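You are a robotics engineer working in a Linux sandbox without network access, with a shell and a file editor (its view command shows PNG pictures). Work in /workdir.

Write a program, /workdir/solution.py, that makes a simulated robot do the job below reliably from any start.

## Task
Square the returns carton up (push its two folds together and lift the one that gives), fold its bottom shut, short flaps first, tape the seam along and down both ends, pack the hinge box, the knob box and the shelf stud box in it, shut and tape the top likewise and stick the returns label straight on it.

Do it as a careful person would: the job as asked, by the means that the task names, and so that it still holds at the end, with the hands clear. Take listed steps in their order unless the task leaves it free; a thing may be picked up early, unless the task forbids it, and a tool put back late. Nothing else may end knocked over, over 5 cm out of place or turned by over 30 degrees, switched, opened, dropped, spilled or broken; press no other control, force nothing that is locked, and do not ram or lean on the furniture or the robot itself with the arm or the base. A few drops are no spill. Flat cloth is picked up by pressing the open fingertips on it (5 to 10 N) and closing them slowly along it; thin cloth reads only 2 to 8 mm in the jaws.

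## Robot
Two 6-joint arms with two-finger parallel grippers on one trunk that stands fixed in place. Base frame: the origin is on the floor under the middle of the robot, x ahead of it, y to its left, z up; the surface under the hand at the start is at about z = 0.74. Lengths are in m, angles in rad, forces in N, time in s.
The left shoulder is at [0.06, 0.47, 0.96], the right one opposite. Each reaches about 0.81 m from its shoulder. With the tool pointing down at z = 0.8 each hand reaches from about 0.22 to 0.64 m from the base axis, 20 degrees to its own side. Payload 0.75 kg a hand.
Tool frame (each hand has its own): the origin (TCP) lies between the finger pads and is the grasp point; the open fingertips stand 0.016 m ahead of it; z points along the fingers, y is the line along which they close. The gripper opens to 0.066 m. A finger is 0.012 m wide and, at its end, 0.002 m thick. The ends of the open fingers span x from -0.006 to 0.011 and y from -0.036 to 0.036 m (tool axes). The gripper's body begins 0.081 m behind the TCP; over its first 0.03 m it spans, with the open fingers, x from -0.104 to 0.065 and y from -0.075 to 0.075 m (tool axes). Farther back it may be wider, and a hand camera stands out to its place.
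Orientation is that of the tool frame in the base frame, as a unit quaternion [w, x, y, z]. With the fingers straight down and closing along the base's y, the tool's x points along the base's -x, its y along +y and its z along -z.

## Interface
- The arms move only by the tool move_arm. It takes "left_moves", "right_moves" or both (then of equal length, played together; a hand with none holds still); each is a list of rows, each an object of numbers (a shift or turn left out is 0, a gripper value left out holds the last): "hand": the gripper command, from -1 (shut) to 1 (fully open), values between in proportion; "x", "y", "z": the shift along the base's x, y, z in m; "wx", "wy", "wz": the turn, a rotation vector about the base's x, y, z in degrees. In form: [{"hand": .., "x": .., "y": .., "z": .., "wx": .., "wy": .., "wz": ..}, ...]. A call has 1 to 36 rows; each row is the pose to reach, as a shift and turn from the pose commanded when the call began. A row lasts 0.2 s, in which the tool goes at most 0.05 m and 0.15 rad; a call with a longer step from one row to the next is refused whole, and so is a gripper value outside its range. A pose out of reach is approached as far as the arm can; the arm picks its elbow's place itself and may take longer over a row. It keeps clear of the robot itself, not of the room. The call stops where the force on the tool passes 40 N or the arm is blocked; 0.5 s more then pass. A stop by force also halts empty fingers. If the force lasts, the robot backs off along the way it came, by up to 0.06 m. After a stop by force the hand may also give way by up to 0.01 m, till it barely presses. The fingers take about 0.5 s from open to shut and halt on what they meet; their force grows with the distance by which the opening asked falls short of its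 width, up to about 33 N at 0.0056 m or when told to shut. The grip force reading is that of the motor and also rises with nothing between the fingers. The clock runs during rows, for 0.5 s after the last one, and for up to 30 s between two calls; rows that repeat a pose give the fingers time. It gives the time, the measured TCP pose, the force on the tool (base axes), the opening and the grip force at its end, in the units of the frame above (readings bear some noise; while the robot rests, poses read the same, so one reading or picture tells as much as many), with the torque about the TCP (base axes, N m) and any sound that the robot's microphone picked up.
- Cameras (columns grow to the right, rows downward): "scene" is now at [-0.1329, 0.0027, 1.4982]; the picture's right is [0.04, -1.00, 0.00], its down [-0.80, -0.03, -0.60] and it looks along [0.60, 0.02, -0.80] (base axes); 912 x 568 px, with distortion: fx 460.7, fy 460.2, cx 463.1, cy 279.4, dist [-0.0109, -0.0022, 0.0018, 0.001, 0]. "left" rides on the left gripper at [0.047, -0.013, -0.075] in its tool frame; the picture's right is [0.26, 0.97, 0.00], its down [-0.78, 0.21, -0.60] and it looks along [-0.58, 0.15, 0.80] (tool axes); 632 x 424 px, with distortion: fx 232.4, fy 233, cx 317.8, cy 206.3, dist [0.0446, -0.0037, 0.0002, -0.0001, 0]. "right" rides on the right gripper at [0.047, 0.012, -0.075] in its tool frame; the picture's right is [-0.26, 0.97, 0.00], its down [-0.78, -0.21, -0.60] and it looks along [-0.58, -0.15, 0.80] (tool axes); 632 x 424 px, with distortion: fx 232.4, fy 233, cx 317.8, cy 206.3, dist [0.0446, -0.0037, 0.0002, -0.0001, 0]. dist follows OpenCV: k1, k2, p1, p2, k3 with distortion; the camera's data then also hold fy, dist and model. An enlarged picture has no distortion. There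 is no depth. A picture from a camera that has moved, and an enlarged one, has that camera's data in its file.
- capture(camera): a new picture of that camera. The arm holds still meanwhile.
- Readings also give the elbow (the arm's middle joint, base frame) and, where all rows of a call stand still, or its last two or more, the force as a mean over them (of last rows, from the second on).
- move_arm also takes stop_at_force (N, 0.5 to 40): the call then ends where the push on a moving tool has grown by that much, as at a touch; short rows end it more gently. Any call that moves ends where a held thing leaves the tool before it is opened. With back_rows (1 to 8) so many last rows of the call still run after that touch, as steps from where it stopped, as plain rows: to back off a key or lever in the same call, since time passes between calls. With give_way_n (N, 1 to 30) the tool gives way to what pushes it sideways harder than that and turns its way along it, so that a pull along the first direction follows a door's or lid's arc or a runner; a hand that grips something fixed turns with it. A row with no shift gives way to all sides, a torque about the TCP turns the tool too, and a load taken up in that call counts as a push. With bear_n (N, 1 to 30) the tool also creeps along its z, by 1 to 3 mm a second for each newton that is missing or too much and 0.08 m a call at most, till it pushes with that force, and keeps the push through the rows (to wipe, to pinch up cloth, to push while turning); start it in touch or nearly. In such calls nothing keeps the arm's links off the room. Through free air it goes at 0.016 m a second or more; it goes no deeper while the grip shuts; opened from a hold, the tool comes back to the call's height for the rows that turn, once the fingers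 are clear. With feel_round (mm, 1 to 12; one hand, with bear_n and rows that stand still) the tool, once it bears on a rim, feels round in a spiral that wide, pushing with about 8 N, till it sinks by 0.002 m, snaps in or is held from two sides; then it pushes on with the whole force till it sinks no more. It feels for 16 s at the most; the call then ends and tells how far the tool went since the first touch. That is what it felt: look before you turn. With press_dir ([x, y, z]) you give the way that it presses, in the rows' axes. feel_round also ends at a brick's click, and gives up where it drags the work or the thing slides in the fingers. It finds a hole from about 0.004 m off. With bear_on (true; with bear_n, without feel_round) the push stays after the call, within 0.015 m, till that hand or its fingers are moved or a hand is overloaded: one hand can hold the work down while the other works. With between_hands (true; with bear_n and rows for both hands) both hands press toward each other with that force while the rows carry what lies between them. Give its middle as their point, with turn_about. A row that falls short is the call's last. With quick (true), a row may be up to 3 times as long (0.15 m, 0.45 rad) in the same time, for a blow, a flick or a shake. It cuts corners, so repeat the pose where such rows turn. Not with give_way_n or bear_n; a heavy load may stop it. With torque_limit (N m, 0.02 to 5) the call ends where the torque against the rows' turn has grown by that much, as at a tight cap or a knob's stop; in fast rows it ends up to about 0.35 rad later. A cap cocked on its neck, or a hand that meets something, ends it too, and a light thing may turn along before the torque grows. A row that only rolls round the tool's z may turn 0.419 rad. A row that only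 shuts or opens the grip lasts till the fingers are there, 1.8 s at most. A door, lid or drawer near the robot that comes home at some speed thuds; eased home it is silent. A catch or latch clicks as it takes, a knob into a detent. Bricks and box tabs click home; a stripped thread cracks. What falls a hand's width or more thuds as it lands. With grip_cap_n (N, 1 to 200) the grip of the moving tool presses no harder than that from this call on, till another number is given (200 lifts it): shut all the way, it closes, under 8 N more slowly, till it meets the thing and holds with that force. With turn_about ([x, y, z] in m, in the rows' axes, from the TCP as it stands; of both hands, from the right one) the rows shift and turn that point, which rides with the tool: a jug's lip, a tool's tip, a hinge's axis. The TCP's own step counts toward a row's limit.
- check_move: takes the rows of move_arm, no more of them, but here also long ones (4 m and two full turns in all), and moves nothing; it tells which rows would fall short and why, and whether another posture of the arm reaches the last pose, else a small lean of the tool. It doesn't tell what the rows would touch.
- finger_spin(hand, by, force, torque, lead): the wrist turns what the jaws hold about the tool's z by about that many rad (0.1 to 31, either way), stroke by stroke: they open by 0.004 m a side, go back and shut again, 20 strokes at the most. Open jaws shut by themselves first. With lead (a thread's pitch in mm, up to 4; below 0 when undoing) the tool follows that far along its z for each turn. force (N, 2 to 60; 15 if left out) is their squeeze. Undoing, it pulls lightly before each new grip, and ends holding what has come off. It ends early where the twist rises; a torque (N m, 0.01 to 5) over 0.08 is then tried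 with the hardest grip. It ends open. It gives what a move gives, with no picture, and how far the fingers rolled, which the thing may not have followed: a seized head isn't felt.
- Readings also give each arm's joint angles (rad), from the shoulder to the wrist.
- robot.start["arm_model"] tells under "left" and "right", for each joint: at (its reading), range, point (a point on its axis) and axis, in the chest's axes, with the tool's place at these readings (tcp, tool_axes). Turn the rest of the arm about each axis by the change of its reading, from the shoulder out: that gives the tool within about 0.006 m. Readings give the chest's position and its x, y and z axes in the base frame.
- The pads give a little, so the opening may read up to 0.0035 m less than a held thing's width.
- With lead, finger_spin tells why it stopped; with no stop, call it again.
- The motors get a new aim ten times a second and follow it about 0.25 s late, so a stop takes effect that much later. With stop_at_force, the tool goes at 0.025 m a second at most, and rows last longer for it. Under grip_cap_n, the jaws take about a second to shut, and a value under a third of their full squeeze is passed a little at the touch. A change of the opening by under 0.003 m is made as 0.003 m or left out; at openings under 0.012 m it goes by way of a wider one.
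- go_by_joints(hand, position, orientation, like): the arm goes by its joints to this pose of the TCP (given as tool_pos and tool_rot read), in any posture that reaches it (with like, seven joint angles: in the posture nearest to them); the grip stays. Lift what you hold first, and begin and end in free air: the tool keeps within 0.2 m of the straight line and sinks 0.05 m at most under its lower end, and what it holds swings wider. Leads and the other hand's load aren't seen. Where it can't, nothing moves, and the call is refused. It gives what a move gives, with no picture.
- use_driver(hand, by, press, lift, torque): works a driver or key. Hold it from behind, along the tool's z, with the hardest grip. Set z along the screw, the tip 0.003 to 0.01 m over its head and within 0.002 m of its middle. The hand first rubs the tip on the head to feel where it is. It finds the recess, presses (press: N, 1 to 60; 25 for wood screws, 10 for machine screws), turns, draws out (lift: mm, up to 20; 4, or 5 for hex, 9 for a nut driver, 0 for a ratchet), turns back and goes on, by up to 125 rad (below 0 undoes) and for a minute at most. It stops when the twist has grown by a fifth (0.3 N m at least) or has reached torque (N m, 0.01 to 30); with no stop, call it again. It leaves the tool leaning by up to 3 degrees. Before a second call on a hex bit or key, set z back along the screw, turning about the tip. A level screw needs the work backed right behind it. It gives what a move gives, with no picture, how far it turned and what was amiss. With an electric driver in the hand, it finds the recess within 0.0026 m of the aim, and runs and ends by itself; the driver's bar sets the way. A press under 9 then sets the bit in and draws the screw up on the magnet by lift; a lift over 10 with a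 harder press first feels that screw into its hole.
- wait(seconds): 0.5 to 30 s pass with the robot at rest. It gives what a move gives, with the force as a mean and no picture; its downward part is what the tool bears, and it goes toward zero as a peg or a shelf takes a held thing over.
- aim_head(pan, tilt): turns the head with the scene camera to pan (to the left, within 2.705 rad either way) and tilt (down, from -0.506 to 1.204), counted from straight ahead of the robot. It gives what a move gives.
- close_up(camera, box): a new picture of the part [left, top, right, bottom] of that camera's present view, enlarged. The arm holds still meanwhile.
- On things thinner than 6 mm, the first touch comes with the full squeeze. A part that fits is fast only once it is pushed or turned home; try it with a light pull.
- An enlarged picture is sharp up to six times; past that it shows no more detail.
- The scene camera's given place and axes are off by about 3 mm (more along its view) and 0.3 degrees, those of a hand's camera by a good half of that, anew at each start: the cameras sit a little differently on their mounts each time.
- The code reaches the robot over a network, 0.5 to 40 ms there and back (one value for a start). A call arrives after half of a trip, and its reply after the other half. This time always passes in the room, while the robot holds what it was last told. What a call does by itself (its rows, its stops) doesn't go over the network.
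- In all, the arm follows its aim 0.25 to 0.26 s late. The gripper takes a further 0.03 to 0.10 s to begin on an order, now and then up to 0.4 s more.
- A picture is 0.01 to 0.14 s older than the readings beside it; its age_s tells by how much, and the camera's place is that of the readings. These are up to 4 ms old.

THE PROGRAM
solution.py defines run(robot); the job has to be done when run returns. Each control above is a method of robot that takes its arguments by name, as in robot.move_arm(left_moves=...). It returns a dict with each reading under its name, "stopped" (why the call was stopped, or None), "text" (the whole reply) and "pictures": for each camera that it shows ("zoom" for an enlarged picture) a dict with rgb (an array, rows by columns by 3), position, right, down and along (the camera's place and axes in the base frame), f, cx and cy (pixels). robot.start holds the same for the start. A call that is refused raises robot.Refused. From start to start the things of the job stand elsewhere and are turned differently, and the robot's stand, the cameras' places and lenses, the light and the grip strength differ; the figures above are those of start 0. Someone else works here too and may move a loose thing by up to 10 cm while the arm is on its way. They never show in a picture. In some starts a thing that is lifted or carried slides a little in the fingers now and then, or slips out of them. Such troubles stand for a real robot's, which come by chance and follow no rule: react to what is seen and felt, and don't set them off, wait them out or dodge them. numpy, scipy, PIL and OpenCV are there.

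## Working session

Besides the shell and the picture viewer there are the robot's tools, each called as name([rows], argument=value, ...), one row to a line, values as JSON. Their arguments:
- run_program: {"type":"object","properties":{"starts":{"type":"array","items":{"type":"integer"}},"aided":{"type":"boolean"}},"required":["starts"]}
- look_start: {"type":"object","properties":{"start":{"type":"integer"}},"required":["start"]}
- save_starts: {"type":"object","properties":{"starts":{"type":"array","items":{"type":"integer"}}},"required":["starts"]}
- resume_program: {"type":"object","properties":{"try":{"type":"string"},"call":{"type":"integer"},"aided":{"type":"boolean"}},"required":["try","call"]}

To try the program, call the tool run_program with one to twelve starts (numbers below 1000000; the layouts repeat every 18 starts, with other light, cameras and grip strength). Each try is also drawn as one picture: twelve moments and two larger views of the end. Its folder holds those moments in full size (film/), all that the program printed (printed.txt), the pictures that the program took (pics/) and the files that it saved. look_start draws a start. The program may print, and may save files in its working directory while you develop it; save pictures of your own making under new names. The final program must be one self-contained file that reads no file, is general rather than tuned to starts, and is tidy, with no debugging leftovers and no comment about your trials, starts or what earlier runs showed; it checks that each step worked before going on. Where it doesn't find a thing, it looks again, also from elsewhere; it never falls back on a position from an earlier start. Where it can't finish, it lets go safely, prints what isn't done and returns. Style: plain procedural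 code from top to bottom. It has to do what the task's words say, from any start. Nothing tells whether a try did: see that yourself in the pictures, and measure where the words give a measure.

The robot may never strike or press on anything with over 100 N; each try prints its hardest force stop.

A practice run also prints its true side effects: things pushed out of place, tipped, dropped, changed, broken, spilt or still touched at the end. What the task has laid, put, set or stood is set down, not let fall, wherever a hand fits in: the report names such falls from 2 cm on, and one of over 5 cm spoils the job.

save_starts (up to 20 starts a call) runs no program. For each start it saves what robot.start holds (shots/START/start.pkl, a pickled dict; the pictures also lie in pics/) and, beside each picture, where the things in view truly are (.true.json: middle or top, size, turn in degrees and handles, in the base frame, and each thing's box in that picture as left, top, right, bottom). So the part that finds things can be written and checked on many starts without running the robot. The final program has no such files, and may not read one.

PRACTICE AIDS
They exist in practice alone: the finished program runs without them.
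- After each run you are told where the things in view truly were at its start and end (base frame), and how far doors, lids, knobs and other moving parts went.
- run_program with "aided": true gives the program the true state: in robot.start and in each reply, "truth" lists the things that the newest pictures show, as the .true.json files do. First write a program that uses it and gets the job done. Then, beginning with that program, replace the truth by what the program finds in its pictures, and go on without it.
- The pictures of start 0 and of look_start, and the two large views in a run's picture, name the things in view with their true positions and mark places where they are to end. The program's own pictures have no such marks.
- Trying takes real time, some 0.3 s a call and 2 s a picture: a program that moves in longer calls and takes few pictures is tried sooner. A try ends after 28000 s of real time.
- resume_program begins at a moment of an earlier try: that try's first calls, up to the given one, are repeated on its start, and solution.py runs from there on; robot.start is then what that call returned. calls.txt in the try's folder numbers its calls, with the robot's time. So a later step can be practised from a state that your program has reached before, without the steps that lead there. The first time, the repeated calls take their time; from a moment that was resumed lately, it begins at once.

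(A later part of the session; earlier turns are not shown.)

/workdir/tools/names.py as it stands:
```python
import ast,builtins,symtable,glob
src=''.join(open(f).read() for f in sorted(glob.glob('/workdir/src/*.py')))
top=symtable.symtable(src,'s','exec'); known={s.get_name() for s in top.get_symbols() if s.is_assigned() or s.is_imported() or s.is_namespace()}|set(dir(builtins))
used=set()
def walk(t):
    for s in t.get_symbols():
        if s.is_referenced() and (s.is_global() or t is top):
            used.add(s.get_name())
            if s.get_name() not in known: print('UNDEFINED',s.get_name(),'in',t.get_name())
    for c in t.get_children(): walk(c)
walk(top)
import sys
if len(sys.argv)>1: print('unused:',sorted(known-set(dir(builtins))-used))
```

```bash
cd /workdir && ls && wc -l src/*.py && cat b.sh && cat s.sh
```

```text
__pycache__
b.sh
b_old.sh
dev
m.png
m2.png
o.sh
p.sh
pics
r.sh
runs
s.sh
shots
solution.py
src
start0
t1.py
tools
   484 src/a_base.py
   385 src/b_vision.py
   262 src/c_poses.py
   109 src/d_places.py
   189 src/e_find.py
   146 src/f_boxes.py
   304 src/g_bottom.py
    87 src/h_tape.py
   137 src/i_tape.py
    40 src/j_pack.py
    55 src/k_label.py
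   100 src/z_run.py
  2298 total
#!/bin/bash
# b.sh [-r rundir call] 'plan code'  : dev build (src + harness);  b.sh final : the real program
cd /workdir
if [ "$1" = "final" ]; then cat src/*.py > solution.py; python3 -m py_compile solution.py && echo built final; exit; fi
python3 - "$@" <<'P'
import sys,pickle,base64,zlib,glob
a=sys.argv[1:]; B=0; ST=[]
while a and a[0]=='-r':
    st=pickle.load(open(sorted(glob.glob('runs/%s*'%a[1]))[0]+'/states.pkl','rb'))[int(a[2])]; d=pickle.loads(st); r=d['reading']
    if 'drawings' not in d:
        d['drawings']=pickle.load(open('dev/drawings.pkl','rb'))[int(a[1].split('start')[1])]; st=pickle.dumps(d)
    ST.append((int(a[2]),[float(v) for v in list(r['left_tool_pos'])+list(r['right_tool_pos'])+[r['t']/1000]],base64.b64encode(zlib.compress(st)).decode())); a=a[3:]
trace='get_bearings hang_gun shift_box drag_flat push_folds stand_up make_square lay_short_flaps sink_short_flaps arrange fold_short fold_long take_gun put_gun_back tape_seam turn_over spread_flaps pack_box take_label stick_label'
src=''.join(open(f).read() for f in sorted(glob.glob('src/*.py')))
open('solution.py','w').write(src+'\n_BASE = %d; _STATE = %r; _PLAN = %r; _TRACE = %r\n'%(B,ST,a[0] if a else '',trace)+open('dev/harness.py').read())
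P
python3 -c "exec(open('solution.py').read())" && python3 tools/names.py && echo built
#!/bin/bash
# s.sh run... : short log
cd /workdir; for r in "$@"; do for d in runs/${r}*; do echo "== $d"; grep -vE '^    #|^  File|^    [~^]|^    [a-z_]*[( ]|^   (choose|sight|gun|took|calibration|label)|^      box|^   C\[' $d/log.txt | grep -vE "${SKIP:-^$}" | sed 's/  */ /g; s/ real=[0-9]*//; s/ t\[[^]]*\]//; s/\. / /g; s/\.\]/]/g; s/\[ /[/g; s/^ carton/ c/' | cut -c1-${W:-110} | tail -${N:-60}; done; done
```

```bash
cd /workdir && timeout 550 python3 dev/pl3.py 2>&1 | tail -30
```

```text
 0 sq 37,-21,-90:33 st 36,-21,-90:27 sh 35, -9,-90:25 tO 39, -6,0:27 B 39, -6,-20:40 tB 39, -5,0:24 P 36, -4,10:22 tU 44,  0,0:16 T 44,  0,-20:40 L 44,  0,-20:35 2.3s
 1 sq 39,-19,-90:26 st 39,-19,-90:29 sh 35, -9,-90:25 tO 39, -6,0:27 B 39, -6,-20:40 tB 39, -5,0:24 P 36, -4,10:22 tU 43,  0,0:15 T 40,  0,-20:28 L 41,  0,-20:28 2.1s
 2 sq 41, -9,-90:25 st 41, -9,-90:25 sh 42, -5,-90:25 tO 44,  0,0:23 B 44,  0,-20:30 tB 43,  0,0:18 P 43,  1,-10:13 tU 44,  0,0:18 T 44,  0,-20:40 L 44,  0,-20:35 2.1s
 3 sq 35, -3,-80: 8 st 35, -3,-90:28 sh 35, -3,-90:25 tO 39, -3,0:28 B 39, -3,-20:34 tB 40, -3,0:26 P 34,  0,10:15 tU 41,  0,0:11 T 39,  0,-20:31 L 41,  0,-20:28 2.2s
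 4 sq 39,-19,-90:33 st 40,-18,-90:25 sh 41, -6,-90:25 tO 43, -2,0:25 B 43, -2,-20:30 tB 42, -1,0:20 P 43,  1,-10:13 tU 44,  0,0:18 T 44,  0,-20:40 L 44,  0,-20:35 2.1s
 5 sq 43,-19,-90:26 st 41,-18,-90:26 sh 41, -6,-90:25 tO 43, -2,0:25 B 43, -2,-20:30 tB 42, -1,0:20 P 43,  1,-10:13 tU 43,  0,0:15 T 43,  0,-20:38 L 43,  0,-20:40 2.1s
 6 sq 36, -3,-90:25 st 36, -4,-90:29 sh 37, -4,-90:30 tO 39, -4,0:28 B 39, -4,-20:35 tB 40, -3,0:26 P 43,  1,-10:13 tU 44,  0,0:18 T 44,  0,-20:40 L 44,  0,-20:35 2.1s
 7 sq 47,-21,-90:27 st 45,-15,-90:25 sh 46, -2,-90:30 tO 45, -2,0: 5 B 47, -1,-20:17 tB 45,  0,0: 1 P 43,  1,-10:13 tU 44,  0,0:18 T 44,  0,-20:25 L 44,  0,-20:25 2.1s
 8 sq 39,-21,-90:40 st 38,-20,-90:26 sh 37, -8,-90:26 tO 39, -6,0:27 B 39, -6,-20:40 tB 39, -5,0:24 P 36, -4,10:22 tU 42, -4,0: 9 T 42, -4,-20:35 L 42, -4,-20:38 2.1s
 9 sq 36,-30,-100: 9 st 34,-22,-90:25 sh 35, -9,-90:25 tO 36, -8,0:-6 B 36,-10,-30:12 tB 36,-10,0:12 P 33, -3,10: 4 tU 36,-13,0: 2 T 33,-13,-30: 7 L 38, -8,-30: 9 2.1s
10 sq 36,-20,-80:20 st 36,-20,-90:35 sh 35, -9,-90:25 tO 40, -8,0:21 B 40, -8,-20:34 tB 37, -8,0:22 P 36, -5,10:19 tU 40, -9,0: 4 T 40, -9,-20:34 L 41, -9,-20:28 2.2s
11 sq 39,-20,-90:28 st 38,-20,-90:26 sh 37, -8,-90:26 tO 39, -6,0:27 B 39, -6,-20:40 tB 39, -5,0:24 P 36, -4,10:22 tU 42, -3,0: 9 T 42, -3,-20:35 L 42, -3,-20:38 2.1s
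12 sq 46,-27,-80:26 st 41,-18,-90:26 sh 41, -6,-90:25 tO 41, -9,0:10 B 43,-10,-10:27 tB 41, -6,0: 2 P 38, -5,0: 4 tU 40, -9,0: 4 T 40, -9,-20:30 L 41, -9,-20:28 2.1s
13 sq 36,-18,-80:20 st 36,-18,-90:40 sh 35, -9,-90:25 tO 40, -8,0:21 B 40, -8,-20:34 tB 36, -9,0:23 P 36, -5,10:19 tU 40, -9,0: 4 T 40, -9,-20:30 L 41, -9,-20:28 2.1s
14 sq 36,-14,-80:20 st 36,-14,-90:40 sh 35, -9,-90:25 tO 39, -6,0:27 B 39, -6,-20:40 tB 39, -5,0:24 P 36, -4,10:22 tU 42, -3,0: 9 T 41, -3,-20:30 L 41, -3,-20:28 2.2s
15 sq 45, -9,-90:26 st 43,-11,-90:28 sh 41, -6,-90:25 tO 42, -4,0:25 B 42, -4,-20:25 tB 42,  0,0:25 P 43,  1,-10:13 tU 44,  0,0:18 T 44,  0,-20:40 L 44,  0,-20:35 2.1s
16 sq 33, -7,-90:20 st 35, -7,-90:30 sh 36, -7,-90:30 tO 39, -6,0:27 B 39, -6,-20:40 tB 39, -5,0:24 P 36, -4,10:22 tU 42, -5,0: 8 T 42, -5,-20:25 L 42, -5,-20:38 2.2s
17 sq 40,-23,-90:26 st 41,-18,-90:26 sh 42, -5,-90:29 tO 43, -2,0:25 B 43, -2,-20:25 tB 43,  0,0:18 P 43,  1,-10:13 tU 44,  0,0:18 T 44,  0,-20:40 L 44,  0,-20:35 2.2s
```

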